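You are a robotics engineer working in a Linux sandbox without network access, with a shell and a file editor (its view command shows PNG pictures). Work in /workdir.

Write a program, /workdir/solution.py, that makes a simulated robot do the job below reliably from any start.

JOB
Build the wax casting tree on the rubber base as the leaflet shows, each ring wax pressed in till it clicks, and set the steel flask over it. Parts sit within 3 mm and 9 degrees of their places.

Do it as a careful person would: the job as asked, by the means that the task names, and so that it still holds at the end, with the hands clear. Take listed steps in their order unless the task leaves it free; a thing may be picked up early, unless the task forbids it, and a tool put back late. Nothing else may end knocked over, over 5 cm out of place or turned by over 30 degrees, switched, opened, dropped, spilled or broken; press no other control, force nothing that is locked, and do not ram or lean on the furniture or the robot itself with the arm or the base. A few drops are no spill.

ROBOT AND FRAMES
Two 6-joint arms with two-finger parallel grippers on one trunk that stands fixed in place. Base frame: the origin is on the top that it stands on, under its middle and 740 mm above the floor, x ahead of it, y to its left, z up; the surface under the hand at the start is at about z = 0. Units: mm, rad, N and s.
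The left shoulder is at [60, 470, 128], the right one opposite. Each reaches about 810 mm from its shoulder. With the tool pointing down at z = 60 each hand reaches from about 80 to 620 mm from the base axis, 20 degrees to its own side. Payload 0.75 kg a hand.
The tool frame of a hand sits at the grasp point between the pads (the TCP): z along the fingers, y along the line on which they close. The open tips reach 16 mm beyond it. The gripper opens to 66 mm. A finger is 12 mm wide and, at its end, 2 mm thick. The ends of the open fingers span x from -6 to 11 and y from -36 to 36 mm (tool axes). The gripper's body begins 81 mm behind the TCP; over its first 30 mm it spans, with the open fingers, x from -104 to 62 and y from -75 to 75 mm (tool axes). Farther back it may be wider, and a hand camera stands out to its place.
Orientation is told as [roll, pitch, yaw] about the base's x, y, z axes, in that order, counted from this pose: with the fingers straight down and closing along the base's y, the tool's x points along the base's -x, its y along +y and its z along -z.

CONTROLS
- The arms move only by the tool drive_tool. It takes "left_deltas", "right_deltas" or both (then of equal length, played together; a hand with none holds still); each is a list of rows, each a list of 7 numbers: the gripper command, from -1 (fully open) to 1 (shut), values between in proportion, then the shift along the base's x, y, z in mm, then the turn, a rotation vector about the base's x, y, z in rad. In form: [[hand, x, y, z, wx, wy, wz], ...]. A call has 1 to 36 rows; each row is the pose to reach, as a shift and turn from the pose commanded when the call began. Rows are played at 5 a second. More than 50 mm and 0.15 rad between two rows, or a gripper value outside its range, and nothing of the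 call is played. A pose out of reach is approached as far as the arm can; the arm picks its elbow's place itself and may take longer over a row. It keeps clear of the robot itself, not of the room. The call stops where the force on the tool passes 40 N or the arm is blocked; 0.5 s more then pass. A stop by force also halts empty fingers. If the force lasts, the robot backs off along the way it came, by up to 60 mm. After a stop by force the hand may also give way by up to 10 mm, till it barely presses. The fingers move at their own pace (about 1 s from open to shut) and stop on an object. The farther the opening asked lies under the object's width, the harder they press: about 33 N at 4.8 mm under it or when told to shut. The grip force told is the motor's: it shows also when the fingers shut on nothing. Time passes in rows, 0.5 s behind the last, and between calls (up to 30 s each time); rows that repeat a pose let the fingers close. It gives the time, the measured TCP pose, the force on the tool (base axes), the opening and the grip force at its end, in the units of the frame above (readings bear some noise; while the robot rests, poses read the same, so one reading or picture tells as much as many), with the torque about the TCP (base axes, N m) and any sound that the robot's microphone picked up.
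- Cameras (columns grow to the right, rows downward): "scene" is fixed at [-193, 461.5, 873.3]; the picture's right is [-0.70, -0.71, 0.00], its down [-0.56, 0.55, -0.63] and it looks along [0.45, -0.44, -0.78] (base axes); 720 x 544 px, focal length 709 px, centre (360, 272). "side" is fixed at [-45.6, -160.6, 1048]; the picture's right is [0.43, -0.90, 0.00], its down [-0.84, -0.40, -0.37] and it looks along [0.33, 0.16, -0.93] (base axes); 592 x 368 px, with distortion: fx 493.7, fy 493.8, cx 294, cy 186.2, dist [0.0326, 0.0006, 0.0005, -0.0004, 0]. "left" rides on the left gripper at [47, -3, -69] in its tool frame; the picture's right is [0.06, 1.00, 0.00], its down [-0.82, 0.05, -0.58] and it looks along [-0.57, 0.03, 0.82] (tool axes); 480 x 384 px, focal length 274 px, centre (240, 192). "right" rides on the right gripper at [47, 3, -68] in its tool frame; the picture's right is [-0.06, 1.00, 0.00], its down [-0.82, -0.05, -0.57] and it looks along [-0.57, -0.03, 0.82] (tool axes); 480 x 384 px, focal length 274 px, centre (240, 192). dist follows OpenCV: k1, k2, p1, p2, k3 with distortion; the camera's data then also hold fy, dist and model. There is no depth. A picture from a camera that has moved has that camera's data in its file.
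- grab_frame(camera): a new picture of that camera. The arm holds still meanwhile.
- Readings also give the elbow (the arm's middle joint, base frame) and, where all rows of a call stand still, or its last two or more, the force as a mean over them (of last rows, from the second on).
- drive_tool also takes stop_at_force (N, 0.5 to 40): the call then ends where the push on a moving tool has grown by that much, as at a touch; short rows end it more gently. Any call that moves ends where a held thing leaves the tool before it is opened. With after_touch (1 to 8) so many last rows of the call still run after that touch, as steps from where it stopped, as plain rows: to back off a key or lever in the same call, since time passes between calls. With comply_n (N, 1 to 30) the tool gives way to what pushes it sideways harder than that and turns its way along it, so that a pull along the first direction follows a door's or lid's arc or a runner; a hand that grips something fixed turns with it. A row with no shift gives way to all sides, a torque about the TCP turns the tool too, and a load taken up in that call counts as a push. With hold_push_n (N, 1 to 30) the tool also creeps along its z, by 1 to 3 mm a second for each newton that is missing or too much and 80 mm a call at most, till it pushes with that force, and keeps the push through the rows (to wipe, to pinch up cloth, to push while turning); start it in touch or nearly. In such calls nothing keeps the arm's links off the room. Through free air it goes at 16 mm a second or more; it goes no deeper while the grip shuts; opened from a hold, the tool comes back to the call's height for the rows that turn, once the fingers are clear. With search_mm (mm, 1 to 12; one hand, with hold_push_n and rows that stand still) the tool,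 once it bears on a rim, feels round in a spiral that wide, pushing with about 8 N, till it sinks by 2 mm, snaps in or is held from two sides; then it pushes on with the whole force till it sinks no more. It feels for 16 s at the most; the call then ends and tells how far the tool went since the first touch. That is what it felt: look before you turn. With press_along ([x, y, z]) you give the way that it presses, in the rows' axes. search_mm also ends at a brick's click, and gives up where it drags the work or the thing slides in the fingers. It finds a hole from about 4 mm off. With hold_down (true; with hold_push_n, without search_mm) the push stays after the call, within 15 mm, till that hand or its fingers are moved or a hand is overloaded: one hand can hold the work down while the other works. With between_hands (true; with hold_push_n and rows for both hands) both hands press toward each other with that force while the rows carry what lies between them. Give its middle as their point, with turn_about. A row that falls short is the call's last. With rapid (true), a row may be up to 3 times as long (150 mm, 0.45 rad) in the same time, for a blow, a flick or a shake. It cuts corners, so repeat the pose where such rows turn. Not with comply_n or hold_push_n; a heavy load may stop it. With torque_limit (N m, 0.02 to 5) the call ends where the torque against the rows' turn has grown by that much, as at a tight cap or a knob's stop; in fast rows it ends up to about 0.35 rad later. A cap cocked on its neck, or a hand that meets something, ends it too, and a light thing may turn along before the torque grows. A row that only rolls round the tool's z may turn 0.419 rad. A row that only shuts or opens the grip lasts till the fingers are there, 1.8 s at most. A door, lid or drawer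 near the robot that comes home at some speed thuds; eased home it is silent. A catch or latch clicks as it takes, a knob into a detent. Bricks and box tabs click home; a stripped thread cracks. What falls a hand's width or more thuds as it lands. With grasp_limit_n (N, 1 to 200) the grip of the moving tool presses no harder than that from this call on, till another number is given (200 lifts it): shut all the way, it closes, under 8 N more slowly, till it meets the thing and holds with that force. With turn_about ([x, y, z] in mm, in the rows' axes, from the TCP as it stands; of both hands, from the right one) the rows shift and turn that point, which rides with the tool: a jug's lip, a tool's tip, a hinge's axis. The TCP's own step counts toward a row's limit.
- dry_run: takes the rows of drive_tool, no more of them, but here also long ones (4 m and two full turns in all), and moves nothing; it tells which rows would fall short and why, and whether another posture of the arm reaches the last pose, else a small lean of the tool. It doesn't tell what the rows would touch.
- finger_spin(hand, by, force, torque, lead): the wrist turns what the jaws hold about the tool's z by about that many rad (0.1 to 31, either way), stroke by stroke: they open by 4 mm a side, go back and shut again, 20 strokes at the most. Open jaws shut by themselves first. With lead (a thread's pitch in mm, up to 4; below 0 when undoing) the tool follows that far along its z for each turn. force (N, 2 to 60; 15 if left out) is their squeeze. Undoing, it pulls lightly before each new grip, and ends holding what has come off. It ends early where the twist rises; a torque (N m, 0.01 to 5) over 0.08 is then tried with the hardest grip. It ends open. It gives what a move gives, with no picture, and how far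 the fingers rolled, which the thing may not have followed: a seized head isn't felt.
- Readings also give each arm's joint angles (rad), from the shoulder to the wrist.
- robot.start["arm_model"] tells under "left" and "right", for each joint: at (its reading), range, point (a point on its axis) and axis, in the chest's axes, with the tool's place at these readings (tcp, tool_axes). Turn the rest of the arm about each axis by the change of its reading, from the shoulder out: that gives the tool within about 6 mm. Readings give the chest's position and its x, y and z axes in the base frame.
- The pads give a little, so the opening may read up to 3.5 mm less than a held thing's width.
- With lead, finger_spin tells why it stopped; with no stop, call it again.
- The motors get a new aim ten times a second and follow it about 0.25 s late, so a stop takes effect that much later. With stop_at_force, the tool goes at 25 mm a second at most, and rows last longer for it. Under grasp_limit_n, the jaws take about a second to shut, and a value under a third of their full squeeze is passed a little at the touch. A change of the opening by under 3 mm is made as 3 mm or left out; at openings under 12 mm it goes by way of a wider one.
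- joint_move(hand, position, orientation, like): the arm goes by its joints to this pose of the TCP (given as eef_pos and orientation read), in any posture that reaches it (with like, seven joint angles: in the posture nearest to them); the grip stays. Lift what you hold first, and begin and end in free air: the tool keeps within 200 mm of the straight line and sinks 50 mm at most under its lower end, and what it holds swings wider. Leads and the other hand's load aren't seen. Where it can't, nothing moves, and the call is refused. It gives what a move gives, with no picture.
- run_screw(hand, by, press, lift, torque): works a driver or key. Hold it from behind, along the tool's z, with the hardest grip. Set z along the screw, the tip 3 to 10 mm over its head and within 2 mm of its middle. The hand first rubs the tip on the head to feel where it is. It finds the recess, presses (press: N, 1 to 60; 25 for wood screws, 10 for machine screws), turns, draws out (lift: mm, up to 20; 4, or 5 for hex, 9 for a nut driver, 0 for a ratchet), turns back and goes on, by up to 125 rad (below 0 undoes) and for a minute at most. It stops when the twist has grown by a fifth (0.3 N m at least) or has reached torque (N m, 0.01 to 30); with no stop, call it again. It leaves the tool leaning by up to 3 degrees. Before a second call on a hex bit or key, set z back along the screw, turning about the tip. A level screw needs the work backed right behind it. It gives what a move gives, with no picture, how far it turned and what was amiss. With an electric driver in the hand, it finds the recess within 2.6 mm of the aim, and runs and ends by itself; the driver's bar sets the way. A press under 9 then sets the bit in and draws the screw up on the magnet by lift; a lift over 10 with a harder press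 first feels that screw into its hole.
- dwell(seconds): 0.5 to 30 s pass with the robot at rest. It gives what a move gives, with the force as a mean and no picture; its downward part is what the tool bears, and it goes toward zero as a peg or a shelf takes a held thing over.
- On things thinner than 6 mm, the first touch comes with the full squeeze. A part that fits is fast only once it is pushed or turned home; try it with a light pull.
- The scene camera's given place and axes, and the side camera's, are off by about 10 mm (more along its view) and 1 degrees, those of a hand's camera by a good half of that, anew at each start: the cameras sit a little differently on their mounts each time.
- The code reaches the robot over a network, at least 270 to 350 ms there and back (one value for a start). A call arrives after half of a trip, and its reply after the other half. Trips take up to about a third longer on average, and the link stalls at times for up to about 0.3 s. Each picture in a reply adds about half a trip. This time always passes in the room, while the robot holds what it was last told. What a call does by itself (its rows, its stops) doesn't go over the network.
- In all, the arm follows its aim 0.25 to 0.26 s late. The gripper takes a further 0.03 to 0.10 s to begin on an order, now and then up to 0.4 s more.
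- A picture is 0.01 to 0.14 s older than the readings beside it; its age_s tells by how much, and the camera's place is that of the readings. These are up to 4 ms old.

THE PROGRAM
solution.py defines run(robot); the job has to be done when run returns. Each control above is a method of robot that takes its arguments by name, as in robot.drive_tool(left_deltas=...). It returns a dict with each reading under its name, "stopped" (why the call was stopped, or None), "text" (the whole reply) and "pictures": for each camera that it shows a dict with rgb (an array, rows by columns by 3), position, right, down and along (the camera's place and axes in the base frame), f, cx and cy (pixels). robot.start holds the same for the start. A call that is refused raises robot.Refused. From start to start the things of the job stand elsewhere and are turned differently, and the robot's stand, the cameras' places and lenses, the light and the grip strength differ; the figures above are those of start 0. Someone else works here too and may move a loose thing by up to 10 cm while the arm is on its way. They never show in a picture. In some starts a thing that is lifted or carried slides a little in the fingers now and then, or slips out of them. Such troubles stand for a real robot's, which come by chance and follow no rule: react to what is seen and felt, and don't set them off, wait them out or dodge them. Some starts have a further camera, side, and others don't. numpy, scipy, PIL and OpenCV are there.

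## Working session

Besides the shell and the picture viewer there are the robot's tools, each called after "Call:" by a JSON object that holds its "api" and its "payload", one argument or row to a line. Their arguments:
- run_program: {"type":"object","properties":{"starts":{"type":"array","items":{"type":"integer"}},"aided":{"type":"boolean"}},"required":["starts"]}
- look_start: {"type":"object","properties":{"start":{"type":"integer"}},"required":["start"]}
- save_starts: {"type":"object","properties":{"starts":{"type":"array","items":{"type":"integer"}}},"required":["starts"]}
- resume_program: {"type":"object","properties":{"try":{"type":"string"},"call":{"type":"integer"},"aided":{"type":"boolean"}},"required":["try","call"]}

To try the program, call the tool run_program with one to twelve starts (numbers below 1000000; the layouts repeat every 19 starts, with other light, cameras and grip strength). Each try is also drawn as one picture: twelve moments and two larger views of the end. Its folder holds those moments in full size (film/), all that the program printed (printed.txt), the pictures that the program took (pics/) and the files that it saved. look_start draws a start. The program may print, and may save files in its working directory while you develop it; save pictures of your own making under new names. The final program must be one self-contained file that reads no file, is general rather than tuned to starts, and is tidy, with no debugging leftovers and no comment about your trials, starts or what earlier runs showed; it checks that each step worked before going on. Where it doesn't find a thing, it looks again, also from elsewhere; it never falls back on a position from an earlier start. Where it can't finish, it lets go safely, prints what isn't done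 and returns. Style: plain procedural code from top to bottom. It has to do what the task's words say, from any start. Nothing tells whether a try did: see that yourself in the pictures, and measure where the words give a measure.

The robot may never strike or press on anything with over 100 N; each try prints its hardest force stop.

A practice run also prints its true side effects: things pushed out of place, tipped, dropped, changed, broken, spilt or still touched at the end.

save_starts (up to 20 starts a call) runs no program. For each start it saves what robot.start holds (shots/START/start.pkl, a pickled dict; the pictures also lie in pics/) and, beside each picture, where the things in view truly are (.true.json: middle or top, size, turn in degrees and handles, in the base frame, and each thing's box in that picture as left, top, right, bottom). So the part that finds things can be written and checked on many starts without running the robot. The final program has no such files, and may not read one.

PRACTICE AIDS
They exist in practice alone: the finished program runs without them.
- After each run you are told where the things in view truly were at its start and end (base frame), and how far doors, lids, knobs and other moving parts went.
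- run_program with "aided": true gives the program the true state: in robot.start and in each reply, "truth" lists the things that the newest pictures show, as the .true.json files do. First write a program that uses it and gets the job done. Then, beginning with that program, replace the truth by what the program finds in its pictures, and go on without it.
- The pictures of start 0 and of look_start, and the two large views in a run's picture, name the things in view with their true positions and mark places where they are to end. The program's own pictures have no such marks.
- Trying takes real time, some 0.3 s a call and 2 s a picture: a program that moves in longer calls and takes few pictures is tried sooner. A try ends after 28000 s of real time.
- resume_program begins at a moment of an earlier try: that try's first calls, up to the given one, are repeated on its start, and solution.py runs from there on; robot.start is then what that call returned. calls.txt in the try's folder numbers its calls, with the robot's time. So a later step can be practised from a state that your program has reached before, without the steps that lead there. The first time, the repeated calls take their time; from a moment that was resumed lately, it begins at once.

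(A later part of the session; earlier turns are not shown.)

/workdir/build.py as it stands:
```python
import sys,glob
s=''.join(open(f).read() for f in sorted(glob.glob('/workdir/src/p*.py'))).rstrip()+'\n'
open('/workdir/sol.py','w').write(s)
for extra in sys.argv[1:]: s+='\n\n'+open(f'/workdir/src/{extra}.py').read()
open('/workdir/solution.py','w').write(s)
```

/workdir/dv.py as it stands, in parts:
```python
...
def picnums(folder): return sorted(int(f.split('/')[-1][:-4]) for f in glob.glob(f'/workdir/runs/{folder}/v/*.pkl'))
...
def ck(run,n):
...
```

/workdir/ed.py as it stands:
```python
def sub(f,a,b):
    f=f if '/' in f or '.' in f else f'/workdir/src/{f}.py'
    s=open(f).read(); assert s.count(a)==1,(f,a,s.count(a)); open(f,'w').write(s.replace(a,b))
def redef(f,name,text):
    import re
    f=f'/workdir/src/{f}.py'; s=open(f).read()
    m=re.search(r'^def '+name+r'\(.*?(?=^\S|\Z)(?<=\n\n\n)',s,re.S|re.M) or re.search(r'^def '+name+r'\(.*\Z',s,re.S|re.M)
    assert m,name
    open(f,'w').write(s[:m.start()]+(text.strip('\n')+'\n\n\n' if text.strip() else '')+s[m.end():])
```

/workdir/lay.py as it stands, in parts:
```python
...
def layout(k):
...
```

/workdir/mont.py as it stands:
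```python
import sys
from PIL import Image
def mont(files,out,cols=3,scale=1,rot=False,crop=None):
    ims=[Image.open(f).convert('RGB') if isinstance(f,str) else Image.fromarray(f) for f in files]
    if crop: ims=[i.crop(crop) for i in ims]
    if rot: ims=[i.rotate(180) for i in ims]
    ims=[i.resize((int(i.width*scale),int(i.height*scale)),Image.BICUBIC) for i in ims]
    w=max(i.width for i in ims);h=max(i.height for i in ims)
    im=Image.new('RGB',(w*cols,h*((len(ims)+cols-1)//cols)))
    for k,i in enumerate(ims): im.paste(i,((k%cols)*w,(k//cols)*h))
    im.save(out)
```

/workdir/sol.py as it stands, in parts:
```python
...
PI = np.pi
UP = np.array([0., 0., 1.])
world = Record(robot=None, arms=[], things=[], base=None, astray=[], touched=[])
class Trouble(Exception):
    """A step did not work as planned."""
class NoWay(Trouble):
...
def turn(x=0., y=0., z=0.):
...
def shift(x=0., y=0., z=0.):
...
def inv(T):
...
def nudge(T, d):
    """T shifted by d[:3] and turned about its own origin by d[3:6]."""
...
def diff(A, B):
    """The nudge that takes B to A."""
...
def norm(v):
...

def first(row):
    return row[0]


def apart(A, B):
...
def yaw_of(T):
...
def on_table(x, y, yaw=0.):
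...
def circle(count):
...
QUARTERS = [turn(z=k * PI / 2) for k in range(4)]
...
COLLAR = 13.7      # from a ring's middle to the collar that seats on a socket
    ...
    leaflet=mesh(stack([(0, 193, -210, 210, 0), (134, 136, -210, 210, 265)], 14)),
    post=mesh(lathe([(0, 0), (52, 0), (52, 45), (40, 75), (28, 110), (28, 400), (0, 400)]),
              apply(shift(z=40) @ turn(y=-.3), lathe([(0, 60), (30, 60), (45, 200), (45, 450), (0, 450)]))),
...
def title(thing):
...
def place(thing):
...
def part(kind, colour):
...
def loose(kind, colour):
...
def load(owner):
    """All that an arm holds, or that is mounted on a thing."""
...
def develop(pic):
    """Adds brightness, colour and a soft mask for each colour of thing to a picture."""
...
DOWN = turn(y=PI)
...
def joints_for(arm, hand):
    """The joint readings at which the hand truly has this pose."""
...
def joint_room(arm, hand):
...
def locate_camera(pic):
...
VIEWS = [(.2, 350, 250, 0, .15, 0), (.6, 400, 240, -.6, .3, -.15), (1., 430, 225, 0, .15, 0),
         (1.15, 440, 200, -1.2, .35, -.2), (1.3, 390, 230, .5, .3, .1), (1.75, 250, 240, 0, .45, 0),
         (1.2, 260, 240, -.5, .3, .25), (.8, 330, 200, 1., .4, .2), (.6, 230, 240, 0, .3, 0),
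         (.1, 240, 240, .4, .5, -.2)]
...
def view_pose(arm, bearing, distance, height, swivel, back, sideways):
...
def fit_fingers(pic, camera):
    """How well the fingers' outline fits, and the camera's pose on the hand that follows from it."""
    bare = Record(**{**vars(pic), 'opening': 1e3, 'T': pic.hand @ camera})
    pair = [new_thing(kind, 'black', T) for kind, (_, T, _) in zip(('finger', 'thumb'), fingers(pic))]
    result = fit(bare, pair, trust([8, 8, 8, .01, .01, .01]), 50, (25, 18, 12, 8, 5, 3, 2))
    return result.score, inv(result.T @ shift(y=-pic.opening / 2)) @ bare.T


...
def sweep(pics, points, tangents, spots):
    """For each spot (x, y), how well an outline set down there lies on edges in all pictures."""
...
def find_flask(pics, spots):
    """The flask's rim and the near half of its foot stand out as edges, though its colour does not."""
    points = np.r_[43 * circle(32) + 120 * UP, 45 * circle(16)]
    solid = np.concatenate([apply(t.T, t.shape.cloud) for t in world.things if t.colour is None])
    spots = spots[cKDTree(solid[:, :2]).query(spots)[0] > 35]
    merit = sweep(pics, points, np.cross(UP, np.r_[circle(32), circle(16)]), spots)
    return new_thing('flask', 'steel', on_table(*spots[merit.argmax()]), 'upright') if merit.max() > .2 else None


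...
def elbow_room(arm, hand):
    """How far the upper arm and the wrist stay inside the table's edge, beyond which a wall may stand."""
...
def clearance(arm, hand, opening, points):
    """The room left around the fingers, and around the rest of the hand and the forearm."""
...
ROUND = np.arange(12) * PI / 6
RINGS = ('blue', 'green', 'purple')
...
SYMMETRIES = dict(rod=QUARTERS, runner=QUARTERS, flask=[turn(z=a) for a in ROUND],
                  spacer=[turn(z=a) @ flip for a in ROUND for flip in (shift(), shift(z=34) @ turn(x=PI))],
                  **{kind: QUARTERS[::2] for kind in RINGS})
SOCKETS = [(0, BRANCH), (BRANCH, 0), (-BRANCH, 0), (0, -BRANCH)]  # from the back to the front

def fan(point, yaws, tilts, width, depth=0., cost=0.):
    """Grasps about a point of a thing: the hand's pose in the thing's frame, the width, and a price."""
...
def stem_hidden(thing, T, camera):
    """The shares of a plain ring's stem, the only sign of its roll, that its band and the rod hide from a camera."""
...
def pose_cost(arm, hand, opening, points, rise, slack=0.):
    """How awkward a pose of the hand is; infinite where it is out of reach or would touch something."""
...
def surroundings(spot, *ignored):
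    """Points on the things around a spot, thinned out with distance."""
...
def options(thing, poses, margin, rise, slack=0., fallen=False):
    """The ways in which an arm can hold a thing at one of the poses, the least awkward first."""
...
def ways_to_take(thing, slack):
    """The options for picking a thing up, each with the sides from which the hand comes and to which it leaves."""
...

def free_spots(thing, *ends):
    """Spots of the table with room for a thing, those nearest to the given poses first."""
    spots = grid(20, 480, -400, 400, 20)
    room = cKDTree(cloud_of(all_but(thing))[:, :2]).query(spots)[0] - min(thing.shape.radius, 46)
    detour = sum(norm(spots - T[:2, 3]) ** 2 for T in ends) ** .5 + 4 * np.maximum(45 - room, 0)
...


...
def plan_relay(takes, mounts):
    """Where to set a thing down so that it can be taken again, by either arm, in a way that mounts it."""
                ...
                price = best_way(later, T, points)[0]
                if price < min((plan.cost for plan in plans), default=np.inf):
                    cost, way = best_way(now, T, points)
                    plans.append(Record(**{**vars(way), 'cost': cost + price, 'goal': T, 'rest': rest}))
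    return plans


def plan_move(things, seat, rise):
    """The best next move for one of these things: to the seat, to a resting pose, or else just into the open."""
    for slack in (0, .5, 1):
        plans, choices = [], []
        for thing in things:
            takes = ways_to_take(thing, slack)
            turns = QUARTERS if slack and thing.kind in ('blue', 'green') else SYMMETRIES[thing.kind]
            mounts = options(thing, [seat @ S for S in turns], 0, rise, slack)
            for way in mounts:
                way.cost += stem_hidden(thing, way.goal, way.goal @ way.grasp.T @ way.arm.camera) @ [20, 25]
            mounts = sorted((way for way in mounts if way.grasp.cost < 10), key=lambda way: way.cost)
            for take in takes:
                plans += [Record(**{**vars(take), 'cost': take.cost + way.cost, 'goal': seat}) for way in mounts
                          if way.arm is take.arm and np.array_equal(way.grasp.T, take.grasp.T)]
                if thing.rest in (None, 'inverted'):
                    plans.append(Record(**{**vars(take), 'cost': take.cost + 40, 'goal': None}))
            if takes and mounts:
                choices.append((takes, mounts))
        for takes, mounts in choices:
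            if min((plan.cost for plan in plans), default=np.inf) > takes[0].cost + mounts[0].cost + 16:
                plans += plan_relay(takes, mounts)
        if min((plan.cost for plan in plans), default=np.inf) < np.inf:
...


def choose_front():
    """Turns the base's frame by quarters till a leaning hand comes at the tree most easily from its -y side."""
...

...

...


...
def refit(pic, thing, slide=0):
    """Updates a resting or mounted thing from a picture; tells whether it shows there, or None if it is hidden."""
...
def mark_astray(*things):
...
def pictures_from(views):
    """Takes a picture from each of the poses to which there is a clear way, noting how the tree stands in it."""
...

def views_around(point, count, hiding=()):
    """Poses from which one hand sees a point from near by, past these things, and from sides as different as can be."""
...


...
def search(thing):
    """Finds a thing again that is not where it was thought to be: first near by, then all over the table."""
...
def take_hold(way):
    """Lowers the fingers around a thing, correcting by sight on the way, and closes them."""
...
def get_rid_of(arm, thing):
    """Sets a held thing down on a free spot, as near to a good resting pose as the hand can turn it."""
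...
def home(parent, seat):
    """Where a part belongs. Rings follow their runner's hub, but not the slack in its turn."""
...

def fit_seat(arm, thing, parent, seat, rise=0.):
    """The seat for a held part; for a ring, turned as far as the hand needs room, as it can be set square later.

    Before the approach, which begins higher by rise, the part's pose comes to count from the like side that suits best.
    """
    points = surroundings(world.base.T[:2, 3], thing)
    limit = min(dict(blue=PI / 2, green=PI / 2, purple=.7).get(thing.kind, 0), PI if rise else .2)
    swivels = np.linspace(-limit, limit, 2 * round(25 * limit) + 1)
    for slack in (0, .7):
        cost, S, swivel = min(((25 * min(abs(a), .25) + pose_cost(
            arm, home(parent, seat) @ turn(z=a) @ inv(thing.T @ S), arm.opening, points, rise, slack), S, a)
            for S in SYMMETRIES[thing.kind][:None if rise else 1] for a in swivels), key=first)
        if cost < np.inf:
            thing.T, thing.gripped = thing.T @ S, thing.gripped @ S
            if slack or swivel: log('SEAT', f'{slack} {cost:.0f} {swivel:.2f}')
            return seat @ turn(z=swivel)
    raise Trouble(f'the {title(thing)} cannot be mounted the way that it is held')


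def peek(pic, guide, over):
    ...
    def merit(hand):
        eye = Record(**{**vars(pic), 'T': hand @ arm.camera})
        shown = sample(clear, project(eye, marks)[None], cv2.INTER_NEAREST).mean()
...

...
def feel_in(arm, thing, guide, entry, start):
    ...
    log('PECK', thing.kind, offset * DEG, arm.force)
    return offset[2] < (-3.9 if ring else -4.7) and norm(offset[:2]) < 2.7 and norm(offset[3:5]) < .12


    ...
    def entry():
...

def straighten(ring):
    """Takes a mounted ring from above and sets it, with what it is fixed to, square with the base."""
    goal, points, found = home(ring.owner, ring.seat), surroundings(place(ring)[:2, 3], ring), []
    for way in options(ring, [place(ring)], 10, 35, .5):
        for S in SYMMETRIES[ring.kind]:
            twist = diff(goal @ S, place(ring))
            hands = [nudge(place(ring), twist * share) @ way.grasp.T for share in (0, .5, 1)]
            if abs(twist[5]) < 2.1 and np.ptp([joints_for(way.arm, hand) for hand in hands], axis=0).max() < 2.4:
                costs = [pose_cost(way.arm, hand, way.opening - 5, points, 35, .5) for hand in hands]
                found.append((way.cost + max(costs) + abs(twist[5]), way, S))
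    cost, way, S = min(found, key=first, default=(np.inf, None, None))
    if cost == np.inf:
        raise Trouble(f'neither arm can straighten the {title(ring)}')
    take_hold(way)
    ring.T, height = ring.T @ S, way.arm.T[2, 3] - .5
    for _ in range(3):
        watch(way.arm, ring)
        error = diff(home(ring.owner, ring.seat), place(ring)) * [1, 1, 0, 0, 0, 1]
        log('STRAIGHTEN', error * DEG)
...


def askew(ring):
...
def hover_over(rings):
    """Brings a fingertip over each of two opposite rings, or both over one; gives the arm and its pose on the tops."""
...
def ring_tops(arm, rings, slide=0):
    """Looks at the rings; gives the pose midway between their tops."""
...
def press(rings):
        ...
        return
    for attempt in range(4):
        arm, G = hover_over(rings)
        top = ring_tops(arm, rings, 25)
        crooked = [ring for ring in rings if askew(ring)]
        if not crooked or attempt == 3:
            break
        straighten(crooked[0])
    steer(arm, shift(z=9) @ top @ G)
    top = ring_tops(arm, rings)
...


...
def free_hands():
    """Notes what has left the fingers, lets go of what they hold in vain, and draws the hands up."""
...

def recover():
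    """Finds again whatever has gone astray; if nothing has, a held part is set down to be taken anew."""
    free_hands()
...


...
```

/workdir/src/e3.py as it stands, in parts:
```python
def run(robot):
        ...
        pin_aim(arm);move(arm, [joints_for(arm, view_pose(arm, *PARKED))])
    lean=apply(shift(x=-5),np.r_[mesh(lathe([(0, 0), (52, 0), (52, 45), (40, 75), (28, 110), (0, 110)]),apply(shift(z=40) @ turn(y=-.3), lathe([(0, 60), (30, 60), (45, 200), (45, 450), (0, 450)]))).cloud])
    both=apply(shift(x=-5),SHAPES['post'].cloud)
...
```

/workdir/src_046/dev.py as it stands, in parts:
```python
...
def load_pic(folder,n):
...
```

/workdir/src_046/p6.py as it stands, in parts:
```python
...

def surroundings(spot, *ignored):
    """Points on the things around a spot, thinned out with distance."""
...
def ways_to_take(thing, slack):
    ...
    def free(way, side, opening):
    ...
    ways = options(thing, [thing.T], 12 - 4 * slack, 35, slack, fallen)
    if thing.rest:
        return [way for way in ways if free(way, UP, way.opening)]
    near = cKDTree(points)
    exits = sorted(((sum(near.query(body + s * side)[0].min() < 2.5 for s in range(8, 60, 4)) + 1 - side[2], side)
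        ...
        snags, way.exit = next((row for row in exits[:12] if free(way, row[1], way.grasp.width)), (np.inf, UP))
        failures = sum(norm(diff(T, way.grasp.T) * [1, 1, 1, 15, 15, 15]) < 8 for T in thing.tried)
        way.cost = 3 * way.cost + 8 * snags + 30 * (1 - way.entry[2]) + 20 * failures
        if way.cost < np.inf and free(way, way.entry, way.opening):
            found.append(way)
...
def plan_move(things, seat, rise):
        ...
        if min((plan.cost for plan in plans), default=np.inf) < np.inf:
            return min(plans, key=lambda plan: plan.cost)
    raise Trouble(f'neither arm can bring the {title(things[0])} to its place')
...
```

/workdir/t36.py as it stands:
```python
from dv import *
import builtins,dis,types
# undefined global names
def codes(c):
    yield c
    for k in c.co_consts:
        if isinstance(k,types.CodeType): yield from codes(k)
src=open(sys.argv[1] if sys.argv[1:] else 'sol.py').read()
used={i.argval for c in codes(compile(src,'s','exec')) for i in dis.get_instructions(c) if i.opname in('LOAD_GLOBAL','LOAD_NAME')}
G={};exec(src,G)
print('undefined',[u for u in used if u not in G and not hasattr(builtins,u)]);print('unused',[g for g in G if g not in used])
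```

```bash
cd /workdir && cat > e52.py <<'E'
from ed import *
sub('p1','(28, 110), (28, 400), (0, 400)]),','(28, 110), (0, 110)]),')
sub('p4','''    merit = sweep(pics, points, np.cross(UP, np.r_[circle(32), circle(16)]), spots)
''','''    tangents = np.cross(UP, np.r_[circle(32), circle(16)])
    merit = np.concatenate([sweep(pics, points, tangents, some) for some in np.array_split(spots, 6)])
''')
sub('p8','offset[2] < (-3.9 if ring else -4.7)','offset[2] < (-5.2 if ring else -4.7)')
sub('p6','''SOCKETS = [''','''SWIVELS = dict(blue=PI / 2, green=PI / 2, purple=.7)  # how far a ring may go in turned, to be set square later
SOCKETS = [''')
sub('p8','''limit = min(dict(blue=PI / 2, green=PI / 2, purple=.7).get(thing.kind, 0), PI if rise else .2)''','''limit = min(SWIVELS.get(thing.kind, 0), PI if rise else .2)''')
sub('p8','''"""The seat for a held part; for a ring, turned as far as the hand needs room, as it can be set square later.''','''"""The seat for a held part; for a ring, turned as far as the hand needs room.''')
sub('p6','''            turns = QUARTERS if slack and thing.kind in ('blue', 'green') else SYMMETRIES[thing.kind]
            mounts = options(thing, [seat @ S for S in turns], 0, rise, slack)
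''','''            swivel = SWIVELS.get(thing.kind, 0) if slack else 0
            seats = [seat @ turn(z=a) @ S for a in {0, swivel, -swivel} for S in SYMMETRIES[thing.kind]]
            mounts = options(thing, seats, 0, rise, slack)
''')
sub('p8','''def straighten(ring):
    """Takes a mounted ring from above and sets it, with what it is fixed to, square with the base."""
    goal, points, found = home(ring.owner, ring.seat), surroundings(place(ring)[:2, 3], ring), []
    for way in options(ring, [place(ring)], 10, 35, .5):
        for S in SYMMETRIES[ring.kind]:
            twist = diff(goal @ S, place(ring))
            hands = [nudge(place(ring), twist * share) @ way.grasp.T for share in (0, .5, 1)]
            if abs(twist[5]) < 2.1 and np.ptp([joints_for(way.arm, hand) for hand in hands], axis=0).max() < 2.4:
                costs = [pose_cost(way.arm, hand, way.opening - 5, points, 35, .5) for hand in hands]
                found.append((way.cost + max(costs) + abs(twist[5]), way, S))
    cost, way, S = min(found, key=first, default=(np.inf, None, None))
    if cost == np.inf:
        raise Trouble(f'neither arm can straighten the {title(ring)}')
    take_hold(way)
''','''def straighten(ring):
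    """Takes a mounted ring from above and sets it, with what it is fixed to, square with the base."""
    way, S, remainder = plan_twist(ring, home(ring.owner, ring.seat))
    take_hold(way)
''')
sub('p8','''error = diff(home(ring.owner, ring.seat), place(ring)) * [1, 1, 0, 0, 0, 1]''','''error = diff(home(ring.owner, ring.seat) @ turn(z=-remainder), place(ring)) * [1, 1, 0, 0, 0, 1]''')
sub('p6','''def choose_front():''','''def plan_twist(ring, goal):
    """How to turn a mounted ring toward the goal: the way to hold it, its like side, and the angle that remains."""
    points = surroundings(goal[:2, 3], ring)
    for slack, share in ((.5, 1), (1, 1), (.5, .6), (1, .6), (1, .3)):
        found = []
        for way in options(ring, [place(ring)], 10, 35, slack):
            for S in SYMMETRIES[ring.kind]:
                twist = diff(goal @ S, place(ring))
                hands = [nudge(place(ring), twist * s) @ way.grasp.T for s in (0, share / 2, share)]
                if abs(twist[5]) < 2.1 and np.ptp([joints_for(way.arm, hand) for hand in hands], axis=0).max() < 2.4:
                    cost = max(pose_cost(way.arm, hand, way.opening - 5, points, 35, slack) for hand in hands)
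                    if cost < np.inf:
                        found.append((way.cost + cost + abs(twist[5]), way, S, (1 - share) * twist[5]))
        if found:
            return min(found, key=first)[1:]
    raise Trouble(f'neither arm can straighten the {title(ring)}')


def choose_front():''')
sub('p8','''    for attempt in range(4):
        arm, G = hover_over(rings)
        top = ring_tops(arm, rings, 25)
        crooked = [ring for ring in rings if askew(ring)]
        if not crooked or attempt == 3:
            break
        straighten(crooked[0])
''','''    for attempt in range(7):
        arm, G = hover_over(rings)
        top = ring_tops(arm, rings, 25)
        crooked = sorted(filter(askew, rings), key=lambda ring: -abs(ring.T[1, 0]))
        if not crooked or attempt > 2 and abs(crooked[0].T[1, 0]) < .1 or attempt == 6:
            break
        straighten(crooked[0])
''')
sub('p7','''def views_around(''','''def check_surroundings(T):
    """Looks whether the loose things around a pose still lie where they did, as one may have been put in the way."""
    unseen = [t for t in world.things if t.rest not in (None, 'racked') and apart(t.T, T) < 140 + 1.5 * t.shape.radius]
    views = [(arm, view_pose(arm, *view)) for arm in world.arms for view in VIEWS]
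    limit = sorted(apart(view, T) for _, view in views)[7]
    for pic in pictures_from([(arm, view) for arm, view in views if apart(view, T) < limit]):
        unseen = [t for t in unseen if not refit(pic, t, 12)]
        if not unseen:
            break
    mark_astray(*unseen)


def views_around(''')
E
python3 e52.py; python3 build.py; cat > t45.py <<'E'
from dv import *
ck('046_start113',315)
ring=[r for r in load(part('runner','orange')) if abs(r.T[1,0])>.5][0]
w,S,rem=plan_twist(ring,home(ring.owner, ring.seat));print(w.grasp.width,w.grasp.T[:3,2],w.cost,rem)
ck('046_start112',616)
p=plan_move(loose('purple','purple'),home(part('rod','red'),shift(z=76+COLLAR)@QUARTERS[1]),33);print(p.cost,p.rest,p.arm.name,np.degrees(yaw_of(inv(world.base.T)@p.goal)))
f='046_start117'
ms=picnums(f)[:20]
pics=[load_pic(f,m) for m in ms]
ck(f,46)
for p in pics: p.arm=[a for a in world.arms if a.name==p.arm.name][0];locate_camera(p);develop(p)
views = [(arm, view_pose(arm, *view)) for arm in world.arms for view in VIEWS]
import dv;dv.log=lambda *a:0
for t in world.things:
    if t.rest not in (None,'racked'):
        T=t.T.copy();o=''
        for k in np.argsort([apart(v,T) for _,v in views])[:12]:
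            r=refit(pics[k],t,12);o+={None:' -',False:' F',True:' %.0f'%norm(diff(t.T,T)[:3])}[r];t.T=T.copy()
        print(t.kind,T[:2,3].round(),o)
E
./py t45.py
```

```text
21.3 [-0.   -0.81 -0.58] 9.495175584178103 -0.3577686260795795Traceback (most recent call last):
  File "/workdir/t45.py", line 6, in <module>
    p=plan_move(loose('purple','purple'),home(part('rod','red'),shift(z=76+COLLAR)@QUARTERS[1]),33);print(p.cost,p.rest,p.arm.name,np.degrees(yaw_of(inv(world.base.T)@p.goal)))
  File "<string>", line 1252, in plan_move
dv.Trouble: neither arm can bring the purple ring to its place
```

```bash
cd /workdir && cat > t44.py <<'E'
from dv import *
ck('046_start112',616)
t=part('purple','purple');rod=part('rod','red');seat=shift(z=76+COLLAR)@QUARTERS[1]
points=surroundings(world.base.T[:2,3],t)
arm=world.arms[1]
for a in np.arange(-.9,.91,.15):
  for g in fan(shift(z=-3), ROUND[3:4], [.95], 21.3, .6, 2):
        h=home(rod,seat)@turn(z=PI+a)@g.T
        print(round(a,2),h[:3,2],np.r_[pose_cost(arm,h,21.3,points,33,1),joint_room(arm,h),joint_room(arm,shift(z=33)@h),elbow_room(arm,shift(z=33)@h),clearance(arm,h,21.3,points)])
for s in (0,.5,1): print([(w.arm.name,round(w.cost),w.grasp.T[:3,2]) for w in options(t,[home(rod,seat)@S@turn(z=a) for S in SYMMETRIES['purple'] for a in (0,.7,-.7)],0,33,s)])
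ck('046_start113',315)
ring=[r for r in load(part('runner','orange')) if abs(r.T[1,0])>.5][0]
goal, points = home(ring.owner, ring.seat), surroundings(place(ring)[:2, 3], ring)
def info(arm,h,o,s=.5): return np.r_[pose_cost(arm,h,o,points,35,s),joint_room(arm,h),joint_room(arm,shift(z=35)@h),elbow_room(arm,shift(z=35)@h),clearance(arm,h,o,points),joints_for(arm,h)]
for way in options(ring, [place(ring)], 10, 35, 1):
  if way.grasp.width<10:
    for s in (0,.5,1): print(way.grasp.T[:3,2],info(way.arm,nudge(place(ring),s*diff(goal,place(ring)))@way.grasp.T,way.opening-5,1))
E
./py t44.py
```

```text
-0.9 [ 0.34  0.74 -0.58] [   inf   0.33   0.39 -15.59  -5.28  26.25]
-0.75 [ 0.23  0.78 -0.58] [   inf   0.21   0.2  -37.62  -5.73 -54.37]
-0.6 [ 0.11  0.81 -0.58] [    inf    0.01   -0.05  -52.8    -5.87 -110.5 ]
-0.45 [-0.01  0.81 -0.58] [    inf   -0.05   -0.18  -55.67   -5.94 -121.46]
-0.3 [-0.13  0.8  -0.58] [   inf   0.11   0.08 -44.93  -1.84 -82.24]
-0.15 [-0.25  0.77 -0.58] [   inf   0.3    0.31 -24.89   1.38  -9.16]
0.0 [-0.37  0.73 -0.58] [  inf  0.36  0.42 -1.32  3.57 42.96]
0.15 [-0.47  0.66 -0.58] [ 8.3   0.44  0.49 22.16  2.29 54.  ]
0.3 [-0.56  0.59 -0.58] [10.95  0.52  0.57 44.25 -0.46 54.  ]
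0.45 [-0.65  0.5  -0.58] [  inf  0.61  0.66 64.92 -4.59 54.  ]
0.6 [-0.71  0.39 -0.58] [  inf  0.71  0.75 84.49 -5.22 54.  ]
0.75 [-0.76  0.28 -0.58] [   inf   0.81   0.78 103.33  -5.77  54.  ]
0.9 [-0.8   0.17 -0.58] [   inf   0.75   0.68 121.65  -5.58  54.  ]
[('right', 3, array([ 0.,  0., -1.])), ('right', 3, array([-0.,  0., -1.])), ('right', 4, array([-0.25,  0.  , -0.97])), ('right', 4, array([ 0.25, -0.  , -0.97])), ('right', 4, array([-0.25,  0.  , -0.97])), ('right', 4, array([ 0.25,  0.  , -0.97])), ('right', 5, array([-0.48,  0.  , -0.88])), ('right', 5, array([ 0.48, -0.  , -0.88])), ('right', 6, array([-0.48,  0.  , -0.88])), ('right', 6, array([ 0.48,  0.  , -0.88])), ('right', 6, array([-0., -0., -1.])), ('right', 6, array([ 0.,  0., -1.])), ('right', 8, array([ 0.  ,  0.25, -0.97])), ('right', 8, array([-0.  , -0.25, -0.97])), ('right', 8, array([-0.  , -0.25, -0.97])), ('right', 8, array([ 0.  ,  0.25, -0.97])), ('left', 8, array([-0.48,  0.  , -0.88])), ('left', 8, array([ 0.48,  0.  , -0.88])), ('left', 11, array([ 0.48, -0.  , -0.88])), ('left', 11, array([-0.48,  0.  , -0.88])), ('left', 15, array([-0.25,  0.  , -0.97])), ('left', 15, array([ 0.25, -0.  , -0.97])), ('left', 25, array([ 0.  ,  0.25, -0.97])), ('left', 25, array([-0.  , -0.25, -0.97]))]
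[('right', 3, array([ 0.,  0., -1.])), ('right', 3, array([-0.,  0., -1.])), ('right', 4, array([-0.25,  0.  , -0.97])), ('right', 4, array([ 0.25, -0.  , -0.97])), ('right', 4, array([ 0.25,  0.  , -0.97])), ('right', 4, array([-0.25,  0.  , -0.97])), ('right', 5, array([-0., -0., -1.])), ('right', 5, array([ 0.,  0., -1.])), ('right', 5, array([-0.48,  0.  , -0.88])), ('right', 5, array([ 0.48, -0.  , -0.88])), ('right', 6, array([-0.48,  0.  , -0.88])), ('right', 6, array([ 0.48,  0.  , -0.88])), ('right', 6, array([ 0.  ,  0.25, -0.97])), ('right', 6, array([-0.  , -0.25, -0.97])), ('right', 6, array([-0.  , -0.25, -0.97])), ('right', 6, array([ 0.  ,  0.25, -0.97])), ('left', 7, array([-0.48,  0.  , -0.88])), ('left', 7, array([ 0.48,  0.  , -0.88])), ('left', 8, array([ 0.48, -0.  , -0.88])), ('left', 8, array([-0.48,  0.  , -0.88])), ('left', 12, array([-0.  , -0.48, -0.88])), ('left', 12, array([ 0.  ,  0.48, -0.88])), ('right', 13, array([ 0.  ,  0.48, -0.88])), ('right', 13, array([-0.  , -0.48, -0.88])), ('left', 13, array([-0.25,  0.  , -0.97])), ('left', 13, array([ 0.25, -0.  , -0.97])), ('left', 19, array([ 0.  ,  0.25, -0.97])), ('left', 19, array([-0.  , -0.25, -0.97]))]
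[('right', 2, array([ 0.,  0., -1.])), ('right', 2, array([-0.,  0., -1.])), ('right', 3, array([-0.25,  0.  , -0.97])), ('right', 3, array([ 0.25, -0.  , -0.97])), ('right', 4, array([ 0.25,  0.  , -0.97])), ('right', 4, array([-0.25,  0.  , -0.97])), ('right', 4, array([-0., -0., -1.])), ('right', 4, array([ 0.,  0., -1.])), ('right', 5, array([-0.48,  0.  , -0.88])), ('right', 5, array([ 0.48, -0.  , -0.88])), ('right', 5, array([ 0.  ,  0.25, -0.97])), ('right', 5, array([-0.  , -0.25, -0.97])), ('right', 5, array([-0.48,  0.  , -0.88])), ('right', 5, array([ 0.48,  0.  , -0.88])), ('right', 6, array([-0.  , -0.25, -0.97])), ('right', 6, array([ 0.  ,  0.25, -0.97])), ('left', 7, array([-0.48,  0.  , -0.88])), ('left', 7, array([ 0.48,  0.  , -0.88])), ('left', 7, array([ 0.48, -0.  , -0.88])), ('left', 7, array([-0.48,  0.  , -0.88])), ('right', 7, array([ 0.  ,  0.48, -0.88])), ('right', 7, array([-0.  , -0.48, -0.88])), ('left', 10, array([-0.  , -0.48, -0.88])), ('left', 10, array([ 0.  ,  0.48, -0.88])), ('left', 12, array([-0.25,  0.  , -0.97])), ('left', 12, array([ 0.25, -0.  , -0.97])), ('left', 16, array([ 0.  ,  0.25, -0.97])), ('left', 16, array([-0.  , -0.25, -0.97]))]
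[-0.  0. -1.] [  9.96   0.05   0.05 107.94   0.4   32.85   1.73   0.12   1.99   0.     1.06   2.9 ]
[-0.  0. -1.] [ 16.2    0.02   0.02 107.33  -1.42  28.52   1.74   0.12   2.    -0.     1.06  -2.93]
[-0.  0. -1.] [  5.24   0.48   0.48 107.55   1.84  24.42   1.74   0.12   2.    -0.     1.05  -2.48]
```

```bash
cd /workdir && cat > e53.py <<'E'
from ed import *
sub('p6','''SWIVELS = dict(blue=PI / 2, green=PI / 2, purple=.7)  # how far a ring may go in turned, to be set square later
''','')
sub('p6','''            swivel = SWIVELS.get(thing.kind, 0) if slack else 0
            seats = [seat @ turn(z=a) @ S for a in {0, swivel, -swivel} for S in SYMMETRIES[thing.kind]]
            mounts = options(thing, seats, 0, rise, slack)
            for way in mounts:
                way.cost += stem_hidden(thing, way.goal, way.goal @ way.grasp.T @ way.arm.camera) @ [20, 25]
            mounts = sorted((way for way in mounts if way.grasp.cost < 10), key=lambda way: way.cost)
''','')
sub('p6','''            takes = ways_to_take(thing, slack)
''','''            takes, mounts = ways_to_take(thing, slack), ways_to_mount(thing, seat, rise, slack)
''')
sub('p6','''def free_spots(''','''def swivel_cost(ring, angle):
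    """The price of putting a ring in turned, to be set square later. Amid the green ones there is little room for it."""
    return 25 * min(abs(angle), PI if ring.kind == 'purple' else .25)


def ways_to_mount(thing, seat, rise, slack):
    found = []
    for swivel in (0, .15, -.15, PI / 2) if slack and thing.kind in RINGS else [0]:
        for way in options(thing, [seat @ turn(z=swivel) @ S for S in SYMMETRIES[thing.kind]], 0, rise, slack):
            camera = way.goal @ way.grasp.T @ way.arm.camera
            way.cost += swivel_cost(thing, swivel) + stem_hidden(thing, way.goal, camera) @ [20, 25]
            if way.grasp.cost < 10:
                found.append(way)
    return sorted(found, key=lambda way: way.cost)


def free_spots(''')
redef('p8','fit_seat','''def fit_seat(arm, thing, parent, seat, rise=0.):
    """The seat for a held part; for a ring, turned as far as the hand needs room.

    Before the approach, which begins higher by rise, the part's pose comes to count from its like side that suits best.
    """
    points = surroundings(world.base.T[:2, 3], thing)
    limit = (PI / 2 if rise else .2) * (thing.kind in RINGS)
    cost, S, swivel = min(((swivel_cost(thing, a) + 30 * slack + pose_cost(
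        arm, home(parent, seat) @ turn(z=a) @ inv(thing.T @ S), arm.opening, points, rise, slack), S, a)
        for slack in (0, 1) for S in SYMMETRIES[thing.kind][:None if rise else 1]
        for a in np.linspace(-limit, limit, 2 * round(25 * limit) + 1)), key=first)
    if cost == np.inf:
        raise Trouble(f'the {title(thing)} cannot be mounted the way that it is held')
    thing.T, thing.gripped = thing.T @ S, thing.gripped @ S
    if cost > 30 or swivel: log('SEAT', f'{cost:.0f} {swivel:.2f}')
    return seat @ turn(z=swivel)
''')
redef('p8','recover','''def recover(after_setback):
    """Finds again whatever has gone astray; if nothing has, a held part is set down to be taken anew."""
    work = min((arm.T for arm in world.arms), key=lambda T: T[2, 3])
    free_hands()
    if after_setback and not world.astray:
        for arm in filter(load, world.arms):
            get_rid_of(arm, load(arm)[0])
        check_surroundings(work)
    while world.astray:
        search(world.astray[0])
        del world.astray[0]
''')
sub('p8','''            recover()
''','''            recover(bool(setbacks))
''')
E
python3 e53.py; python3 build.py; ./py t45.py
```

```text
21.3 [-0.   -0.81 -0.58] 9.495175584178103 -0.3577686260795795
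25.336879594663486 None right 89.99999999999997
flask [295. -60.]  4 4 3 2 2 4 - 3 4 F 1 -
purple [138.  59.]  1 0 1 1 1 0 0 0 0 1 - 1
spacer [ 320. -211.]  0 1 0 0 1 2 - 0 - - - -
runner [337.  49.]  1 0 - 1 0 0 0 - 1 - - 1
runner [416. 361.]  1 0 0 0 0 - - - - - - 2
base [142. -80.]  1 1 1 2 3 2 2 2 1 1 - 2
green [ 274. -197.]  2 1 1 2 0 0 1 - - 0 - -
green [ 235. -256.]  1 - 1 - - - 0 - - 0 - -
green [-23. -95.]  1 1 0 - 0 - - - - - F -
rod [254. 120.]  - 2 2 1 2 - - - - - - -
green [ -37. -308.]  0 - - - 1 - - - - - - -
```

```bash
cd /workdir && cat > e54.py <<'E'
from ed import *
sub('p6','''    if thing.rest:
        return [way for way in ways if free(way, UP, way.opening)]
''','''    for way in ways:
        way.cost += 7 * sum(norm(diff(T, way.grasp.T) * [1, 1, 1, 15, 15, 15]) < 8 for T in thing.tried[bool(thing.rest):])
    ways.sort(key=price)
    if thing.rest:
        return [way for way in ways if free(way, UP, way.opening)]
''')
sub('p6','''        failures = sum(norm(diff(T, way.grasp.T) * [1, 1, 1, 15, 15, 15]) < 8 for T in thing.tried)
        way.cost = 3 * way.cost + 8 * snags + 30 * (1 - way.entry[2]) + 20 * failures
''','''        way.cost = 3 * way.cost + 8 * snags + 30 * (1 - way.entry[2])
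''')
s=open('src/p6.py').read()
s=s.replace('key=lambda way: way.cost','key=cost_of').replace('key=lambda plan: plan.cost','key=cost_of').replace('key=price','key=cost_of')
s=s.replace('''def surroundings(''','''def cost_of(way):
    return way.cost


def surroundings(''')
open('src/p6.py','w').write(s)
E
python3 e54.py; python3 build.py; ./py t36.py; sh pla.sh
```

```text
undefined ['DEG', 'checkpoint', 'log']
unused ['__builtins__', '__doc__', 'run']
0 44s RO:l5 RU:l8 BL:[7 -0.50]l12/.5 BL:[7 -0.50]l11/.5 BL:[7 -0.50]l12/.5 BL:[21 -0.25]l9/.3 SP:r6 RU:l6 GR:l18/.9 GR:l18/.9 GR:l21>l16/.9 GR:r27>l18/.9 PU:r23>r17/.9 FL:r8
1 67s RO:l5 RU:l9 BL:[21 -0.25]l9/.3 BL:[7 0.25]l25/.3 BL:[7 -0.50]l11/.5 BL:[21 -0.25]l9/.3 SP:l6 RU:l13/.5 GR:r17/.9 GR:r21>r16/.9 GR:r23>r16/.9 GR:l26>l16/.9 PU:l44>l17/.9 FL:r8
2 42s RO:l5 RU:l8 BL:[7 -0.50]l20/.5 BL:[7 0.25]l25/.3 BL:[7 -0.50]l15/.5 BL:[21 -0.25]l9/.3 SP:l8/.3 RU:l12/.5 GR:l19/.8 GR:l23/.9 GR:r21>l17/.9 GR:r25>l17/.9 PU:r24/.9 FL:r10>l4
3 59s RO:l5 RU:l11/.3 BL:[7 -0.50]l13/.5 BL:[7 0.50]l29/.5 BL:[7 -0.50]l12/.5 BL:[7 -0.50]l14/.5 SP:r6 RU:l8 GR:r21>r16/.9 GR:r20>r16/.9 GR:r24>r18/.8 GR:r27>r16/.9 PU:r23>r17/.9 FL:r7
4 43s RO:l5 RU:l8 BL:[21 -0.25]l10/.3 BL:[7 0.50]l27/.5 BL:[7 -0.50]l12/.5 BL:[21 -0.25]l9/.3 SP:r6 RU:l7 GR:r17/.9 GR:l17/.9 GR:l17/.9 GR:l21/.9 PU:r28>r20/.7 FL:r8
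5 38s RO:l5 RU:l8 BL:[21 -0.25]l9/.3 BL:[7 -0.50]l11/.5 BL:[7 0.25]l24/.3 BL:[7 -0.50]l13/.5 SP:l6 RU:l7 GR:r17/.9 GR:r21/.9 GR:r22>r17/.9 GR:r22>r17/.9 PU:r22>l17/.9 FL:r12/.3
6 36s RO:l5 RU:l8 BL:[7 -0.50]l13/.5 BL:[7 0.25]l23/.3 BL:[7 -0.50]l12/.5 BL:[21 -0.25]l9/.3 SP:l10/.5 RU:l7 GR:r16/.9 GR:r17/.9 GR:r19/.9 GR:r23>r16/.9 PU:r24>l19/.9 FL:r8
7 54s RO:l5 RU:l8 BL:[21 -0.25]l9/.3 BL:[7 0.25]l27/.3 BL:[7 -0.50]l11/.5 BL:[21 -0.25]l9/.3 SP:r9 RU:l7 GR:r17/.9 GR:r17/.9 GR:r19/.8 GR:r22>r17/.9 PU:r43>r18/.9 FL:r12/.3
8 74s RO:l5 RU:l9 BL:[7 -0.50]l15/.5 BL:[7 -0.25]l18/.3 BL:[7 -0.25]l19/.3 BL:[21 -0.25]l10/.3 SP:r8 RU:l6 GR:l22>l17/.9 GR:r23>l18/.9 GR:r23>l17/.9 GR:r23>l18/.9 PU:l67>l57/.9 FL:r7
9 65s RO:l5 RU:l8 BL:[21 -0.25]l9/.3 BL:[7 -0.50]l11/.5 BL:[7 0.25]l22/.3 BL:[21 -0.25]l9/.3 SP:r6 RU:l12/.5 GR:r19/.9 GR:r24>l20/.8 GR:r21/.8 GR:r23>r17/.9 PU:r24>l18/.9 FL:r9
10 38s RO:l5 RU:l8 BL:[21 -0.25]l9/.3 BL:[7 -0.50]l12/.5 BL:[7 -0.50]l11/.5 BL:[21 -0.25]l9/.3 SP:r9/.3 RU:l6 GR:r18/.9 GR:r18/.9 GR:r21>l16/.9 GR:r22>l16/.9 PU:r24>l17/.9 FL:r13/.3
11 46s RO:l5 RU:l8 BL:[7 -0.50]l12/.5 BL:[7 0.25]l25/.3 BL:[7 -0.50]l11/.5 BL:[21 -0.25]l10/.3 SP:r6 RU:l7 GR:l17/.9 GR:r18/.9 GR:l22>l16/.9 GR:r26>r16/.9 PU:r33>l19/.8 FL:r12/.3
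12 59s RO:l6 RU:l10/.3 BL:[7 -0.50]l14/.5 BL:[7 0.25]l25/.3 BL:[7 -0.50]l13/.5 BL:[21 -0.25]l11/.3 SP:r6 RU:l9/.3 GR:r18/1.0 GR:r21>r16/1.0 GR:l24>l16/1.0 GR:r25>r16/1.0 PU:r24>l17/1.0 FL:r8
13 66s RO:l5 RU:r8 BL:[21 -0.25]l9/.3 BL:[7 -0.50]l11/.5 BL:[7 -0.50]l11/.5 BL:[7 -0.50]l13/.5 SP:r7 RU:l6 GR:r17/.9 GR:r20>r16/.9 GR:r20>r16/.9 GR:r22>r16/.9 PU:r22>r17/.9 FL:r10
14 93s RO:r12/.5 RU:l11>r8 BL:[21 0.65]r32/.6 BL:[21 0.78]r44/.8 BL:[21 0.78]l38/.8 BL:[21 0.78]l36/.8 SP:r5 RU:l9>r6 GR:r20>r16/.9 GR:r20>r16/.9 GR:r24>r16/.9 GR:r25>r16/.9 PU:l26>r21/.6 FL:r7
15 49s RO:l8/.3 RU:l10/.3 BL:[7 -0.50]l13/.5 BL:[7 0.50]l30/.5 BL:[7 -0.50]l12/.5 BL:[21 -0.50]l15/.5 SP:r10 RU:r6 GR:r16/.9 GR:r16/.9 GR:r20>r16/.9 GR:r23>r16/.9 PU:r25>r17/.9 FL:r7
16 82s RO:r13/.8 RU:l14>r8 BL:[21 0.65]r34/.6 BL:[21 0.78]r43/.8 BL:l44>[21 0.95]r29/.9 BL:l44>[21 0.95]r28/.9 SP:r5 RU:l9>r6 GR:r17/.9 GR:r20>r16/.9 GR:r26>r16/.9 GR:r28>r16/.9 PU:l22/.9 FL:r7
17 42s RO:r10/.5 RU:l13/.3 BL:[7 -0.50]l14/.5 BL:[21 0.78]r36/.8 BL:[7 -0.25]l24/.3 BL:[21 0.50]l37/.5 SP:r8/.3 RU:l11/.3 GR:r17/.9 GR:l20>r16/.9 GR:l21>r16/.9 GR:r20>r16/.9 PU:r26/.9 FL:r7
18 74s RO:l10/.3 RU:r8 BL:[21 0.78]r35/.8 BL:[7 -0.25]l18/.3 BL:[7 0.50]l28/.5 BL:[7 -0.50]l14/.5 SP:l12/.3 RU:r12/.5 GR:r18/.9 GR:l21>r16/.9 GR:r20>r16/.9 GR:r21>r17/.9 PU:r25>r17/.9 FL:r7
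```

```bash
cd /workdir && cat > e55.py <<'E'
from ed import *
redef('p6','plan_move','''def plan_move(things, seat, rise):
    """The best next move for one of these things: to the seat, to a resting pose, or else just into the open."""
    plans = [Record(cost=np.inf)]
    for slack in (0, .5, 1):
        choices = [(ways_to_take(thing, slack), ways_to_mount(thing, seat, rise, slack)) for thing in things]
        for takes, mounts in choices:
            for take in takes:
                take.cost += 30 * slack
                plans += [amended(take, cost=take.cost + way.cost, goal=seat) for way in mounts
                          if way.arm is take.arm and np.array_equal(way.grasp.T, take.grasp.T)]
                if take.thing.rest in (None, 'inverted'):
                    plans.append(amended(take, cost=take.cost + 40, goal=None))
        for takes, mounts in choices:
            if takes and mounts and min(map(cost_of, plans)) > takes[0].cost + mounts[0].cost + 16:
                plans += plan_relay(takes, mounts)
        if min(map(cost_of, plans)) < 50 + 30 * slack:
            break
    if min(map(cost_of, plans)) == np.inf:
        raise Trouble(f'neither arm can bring the {title(things[0])} to its place')
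    return min(plans, key=cost_of)
''')
sub('p6','''Record(**{**vars(way), 'cost': cost + price, 'goal': T, 'rest': rest})''','''amended(way, cost=cost + price, goal=T, rest=rest)''')
sub('p6','''min((plan.cost for plan in plans), default=np.inf)''','''min(map(cost_of, plans), default=np.inf)''')
sub('p1','''def first(row):''','''def amended(record, **changes):
    return Record(**{**vars(record), **changes})


def first(row):''')
sub('p8','''Record(**{**vars(pic), 'T': hand @ arm.camera})''','''amended(pic, T=hand @ arm.camera)''')
sub('p4','''Record(**{**vars(pic), 'opening': 1e3, 'T': pic.hand @ camera})''','''amended(pic, opening=1e3, T=pic.hand @ camera)''')
E
python3 e55.py; python3 build.py dev full; grep -n "Record(\*\*" src/p*.py; (./py pl.py 8 > /tmp/a.txt & ./py pl.py 16 > /tmp/b.txt; wait; cat /tmp/a.txt /tmp/b.txt); ./py t35.py 2>&1 | tail -12 | cut -c1-150
```

```text
src/p1.py:68:    return Record(**{**vars(record), **changes})
8 72s RO:l5 RU:l9 BL:[7 -0.50]l15/.5 BL:[7 -0.25]l18/.3 BL:[7 -0.25]l19/.3 BL:[21 -0.25]l10/.3 SP:r8 RU:l6 GR:l22>l17/.9 GR:r23>l18/.9 GR:r23>l17/.9 GR:r23>l18/.9 PU:l63/.5 FL:r7
16 79s RO:r13/.8 RU:l14>r8 BL:[21 0.65]r34/.6 BL:[21 0.78]r43/.8 BL:l44>[21 0.95]r29/.9 BL:l44>[21 0.95]r28/.9 SP:r5 RU:l9>r6 GR:r17/.9 GR:r20>r16/.9 GR:r26>r16/.9 GR:r43>r16/.9 PU:l22/.9 FL:r7
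039_start33 lying 2 w8 c5 lean0.3 side0.0 ex1.0 room45.4 | 4 w8 c4 lean0.3 side0.0 ex1.0 room46.4 | 4 w8 c4 lean0.0 side0.0 ex1.0 room43.9 0s
040_start25 lying 0 | 0 | 14 w21 c18 lean0.0 side0.0 ex1.0 room22.5 0s
040_start28 None 1 w5 c137 lean0.8 side-0.4 ex0.8 room1.2 | 1 w5 c126 lean0.8 side-0.4 ex0.8 room1.2 | 7 w21 c88 lean0.5 side-0.1 ex0.8 room-0.7 1s
040_start30 lying 0 | 0 | 0 0s
040_start31 None 5 w21 c84 lean0.4 side-0.1 ex0.8 room0.9 | 12 w21 c74 lean0.4 side-0.1 ex0.8 room0.9 | 22 w21 c64 lean0.4 side0.0 ex0.8 room-0.1 4s
040_start33 None 16 w21 c62 lean0.1 side0.1 ex0.8 room6.4 | 26 w21 c61 lean0.1 side0.1 ex0.8 room5.8 | 34 w21 c60 lean0.1 side0.1 ex0.8 room4.8 3s
040_start36 None 0 | 0 | 2 w21 c96 lean0.3 side0.0 ex0.8 room-1.0 3s
041_start28 None 3 w5 c103 lean0.3 side-0.2 ex1.0 room1.7 | 13 w5 c95 lean0.3 side-0.2 ex1.0 room2.5 | 25 w5 c91 lean0.2 side0.1 ex1.0 room0.7 4s
041_start30 None 0 | 2 w5 c108 lean0.3 side0.0 ex0.8 room-0.1 | 14 w5 c100 lean0.3 side0.0 ex0.8 room-0.4 3s
041_start35 None 0 | 12 w21 c79 lean0.4 side0.2 ex1.0 room-0.2 | 20 w21 c69 lean0.4 side0.2 ex1.0 room-0.1 2s
043_start47 None 4 w5 c108 lean0.5 side-0.4 ex0.8 room2.0 | 16 w21 c94 lean0.3 side-0.3 ex0.8 room-0.2 | 22 w21 c80 lean0.3 side-0.3 ex0.8 room0.5 4s
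043_start55 None 11 w7 c40 lean0.1 side-0.0 ex1.0 room45.8 | 11 w7 c39 lean0.1 side-0.0 ex1.0 room46.0 | 11 w7 c39 lean0.1 side-0.0 ex1.0 room46.3 1s
```

```bash
cd /workdir && cat > t46.py <<'E'
from lay import *
import json
for k in (8,1,7,17):
    layout(k);base=world.base
    tr=[t for t in json.load(open(f'shots/{k}/pics/000_scene.true.json'))['things'] if 'base' in t['name']]
    base.T=on_table(*base.T[:2,3],np.radians(tr[0]['yaw']));choose_front()
    print(k,base.T[:3,3],np.degrees(yaw_of(base.T)),part('flask','steel').T[:2,3])
    points=surroundings(base.T[:2,3],base)
    for i,Q in enumerate(QUARTERS):
      for arm in world.arms:
        o=[]
        for lean in (.65,.95):
            h=base.T@Q@shift(z=92) @ turn(z=-PI / 2) @ turn(y=lean) @ DOWN
            o.append(np.r_[pose_cost(arm,h,21.3,points,33,0),min(joint_room(arm,h),joint_room(arm,shift(z=33)@h)),elbow_room(arm,shift(z=33)@h),clearance(arm,h,21.3,points)[1]])
        print(i,arm.name[0],*o)
E
./py t46.py; grep -h "PLAN purple" runs/043_start46/log.txt runs/039_start27/log.txt
```

```text
8 [138.09 -39.58   0.  ] 160.0 [ 280. -135.]
0 l [  4.66   0.36 154.85  54.  ] [  7.35   0.29 145.86  21.5 ]
0 r [   inf  -0.12 314.68  54.  ] [   inf  -0.53 358.87  21.5 ]
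1 l [   inf   0.73 213.68 -22.13] [   inf   0.69 219.35 -41.74]
1 r [   inf   0.54 222.59 -22.13] [   inf   0.4  252.01 -38.46]
2 l [   inf  -0.24 359.72  54.  ] [   inf  -0.39 369.69  35.77]
2 r [ 7.29  0.11 69.16 54.  ] [  inf -0.03 57.92 54.  ]
3 l [   inf  -0.24 340.83   1.3 ] [   inf  -0.24 344.94 -24.5 ]
3 r [   inf   0.78 172.38   1.3 ] [   inf   0.68 187.26 -24.5 ]
1 [293.87  15.19   0.  ] -95.0 [ 125. -215.]
0 l [  4.07   0.77 199.51  54.  ] [  5.42   0.73 207.71  54.  ]
0 r [  4.23   0.59 250.34  54.  ] [  5.61   0.54 260.31  54.  ]
1 l [   inf  -0.29 341.02  54.  ] [   inf  -0.45 353.02  54.  ]
1 r [  4.73   0.34 159.23  54.  ] [  7.01   0.18 146.44  54.  ]
2 l [   inf  -0.23 298.7   54.  ] [   inf  -0.23 297.69  32.94]
2 r [   inf  -0.22 307.54  54.  ] [   inf  -0.22 305.62  32.94]
3 l [  4.4    0.5  143.97  54.  ] [  6.31   0.45 136.09  34.18]
3 r [   inf  -0.29 345.73  54.  ] [   inf  -0.48 355.88   0.27]
7 [288.95  34.18   0.  ] -87.00000000000001 [ 420. -140.]
0 l [  4.07   0.76 201.89  54.  ] [  5.4    0.71 215.14  54.  ]
0 r [  4.22   0.59 248.14  54.  ] [  5.55   0.56 253.81  54.  ]
1 l [   inf  -0.28 341.49  50.91] [   inf  -0.46 353.02  34.56]
1 r [  4.52   0.44 173.74  50.91] [  6.59   0.31 160.9   34.56]
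2 l [  6.47   0.19 262.87  54.  ] [   inf  -0.02 282.31  46.98]
2 r [   inf  -0.23 307.81  54.  ] [   inf  -0.23 306.55  33.96]
3 l [  4.83   0.33 127.    54.  ] [  7.02   0.27 118.94  31.92]
3 r [   inf  -0.26 345.47  54.  ] [   inf  -0.44 355.96  31.92]
17 [  65.56 -142.23    0.  ] -63.0 [ 390. -255.]
0 l [   inf  -0.23 358.1  -40.71] [   inf  -0.23 363.94 -35.94]
0 r [ 4.07  0.77 57.37 54.  ] [ 5.4   0.71 83.26 54.  ]
1 l [   inf  -0.23 362.28  54.  ] [   inf  -0.41 369.53  42.7 ]
1 r [  inf  0.38 -9.45  8.83] [  inf  0.36 -2.13 42.7 ]
2 l [  7.14   0.24 310.03  54.  ] [  5.99   0.35 297.59  54.  ]
2 r [  4.39   0.47 157.19  54.  ] [  6.26   0.28 197.52  54.  ]
3 l [   inf   0.5  239.75 -18.67] [   inf   0.28 220.77 -34.29]
3 r [   inf   0.27 197.37 -18.67] [   inf   0.02 246.88 -37.79]
#601 PLAN purple left 31 lying [340.  280.    5.4] 21.3 [-0.13 -0.95 -0.3 ] [0. 0. 1.]
#622 PLAN purple left 21 None [138.65 -38.28  98.02] 21.3 [-0.   -0.81 -0.58] [0. 0. 1.]
#792 PLAN purple right 28 lying [280.   20.    5.4] 21.3 [ 0. -1.  0.] [0. 0. 1.]
#813 PLAN purple left 21 None [140.83 -38.69  95.79] 21.3 [-0.   -0.81 -0.58] [0. 0. 1.]
#984 PLAN purple left 21 None [139.5  -44.42  95.62] 21.3 [-0.   -0.81 -0.58] [0. 0. 1.]
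#1066 PLAN purple right 28 lying [  40.  -160.     5.4] 21.3 [ 0. -1.  0.] [0. 0. 1.]
#1088 PLAN purple right 22 None [141.06 -39.69  96.29] 21.3 [-0.   -0.61 -0.8 ] [0. 0. 1.]
#607 PLAN purple left 31 lying [320.  260.    5.4] 21.3 [-0.13 -0.95 -0.3 ] [0. 0. 1.]
#627 PLAN purple left 20 None [135.06 -40.01  95.29] 21.3 [-0.   -0.81 -0.58] [0. 0. 1.]
```

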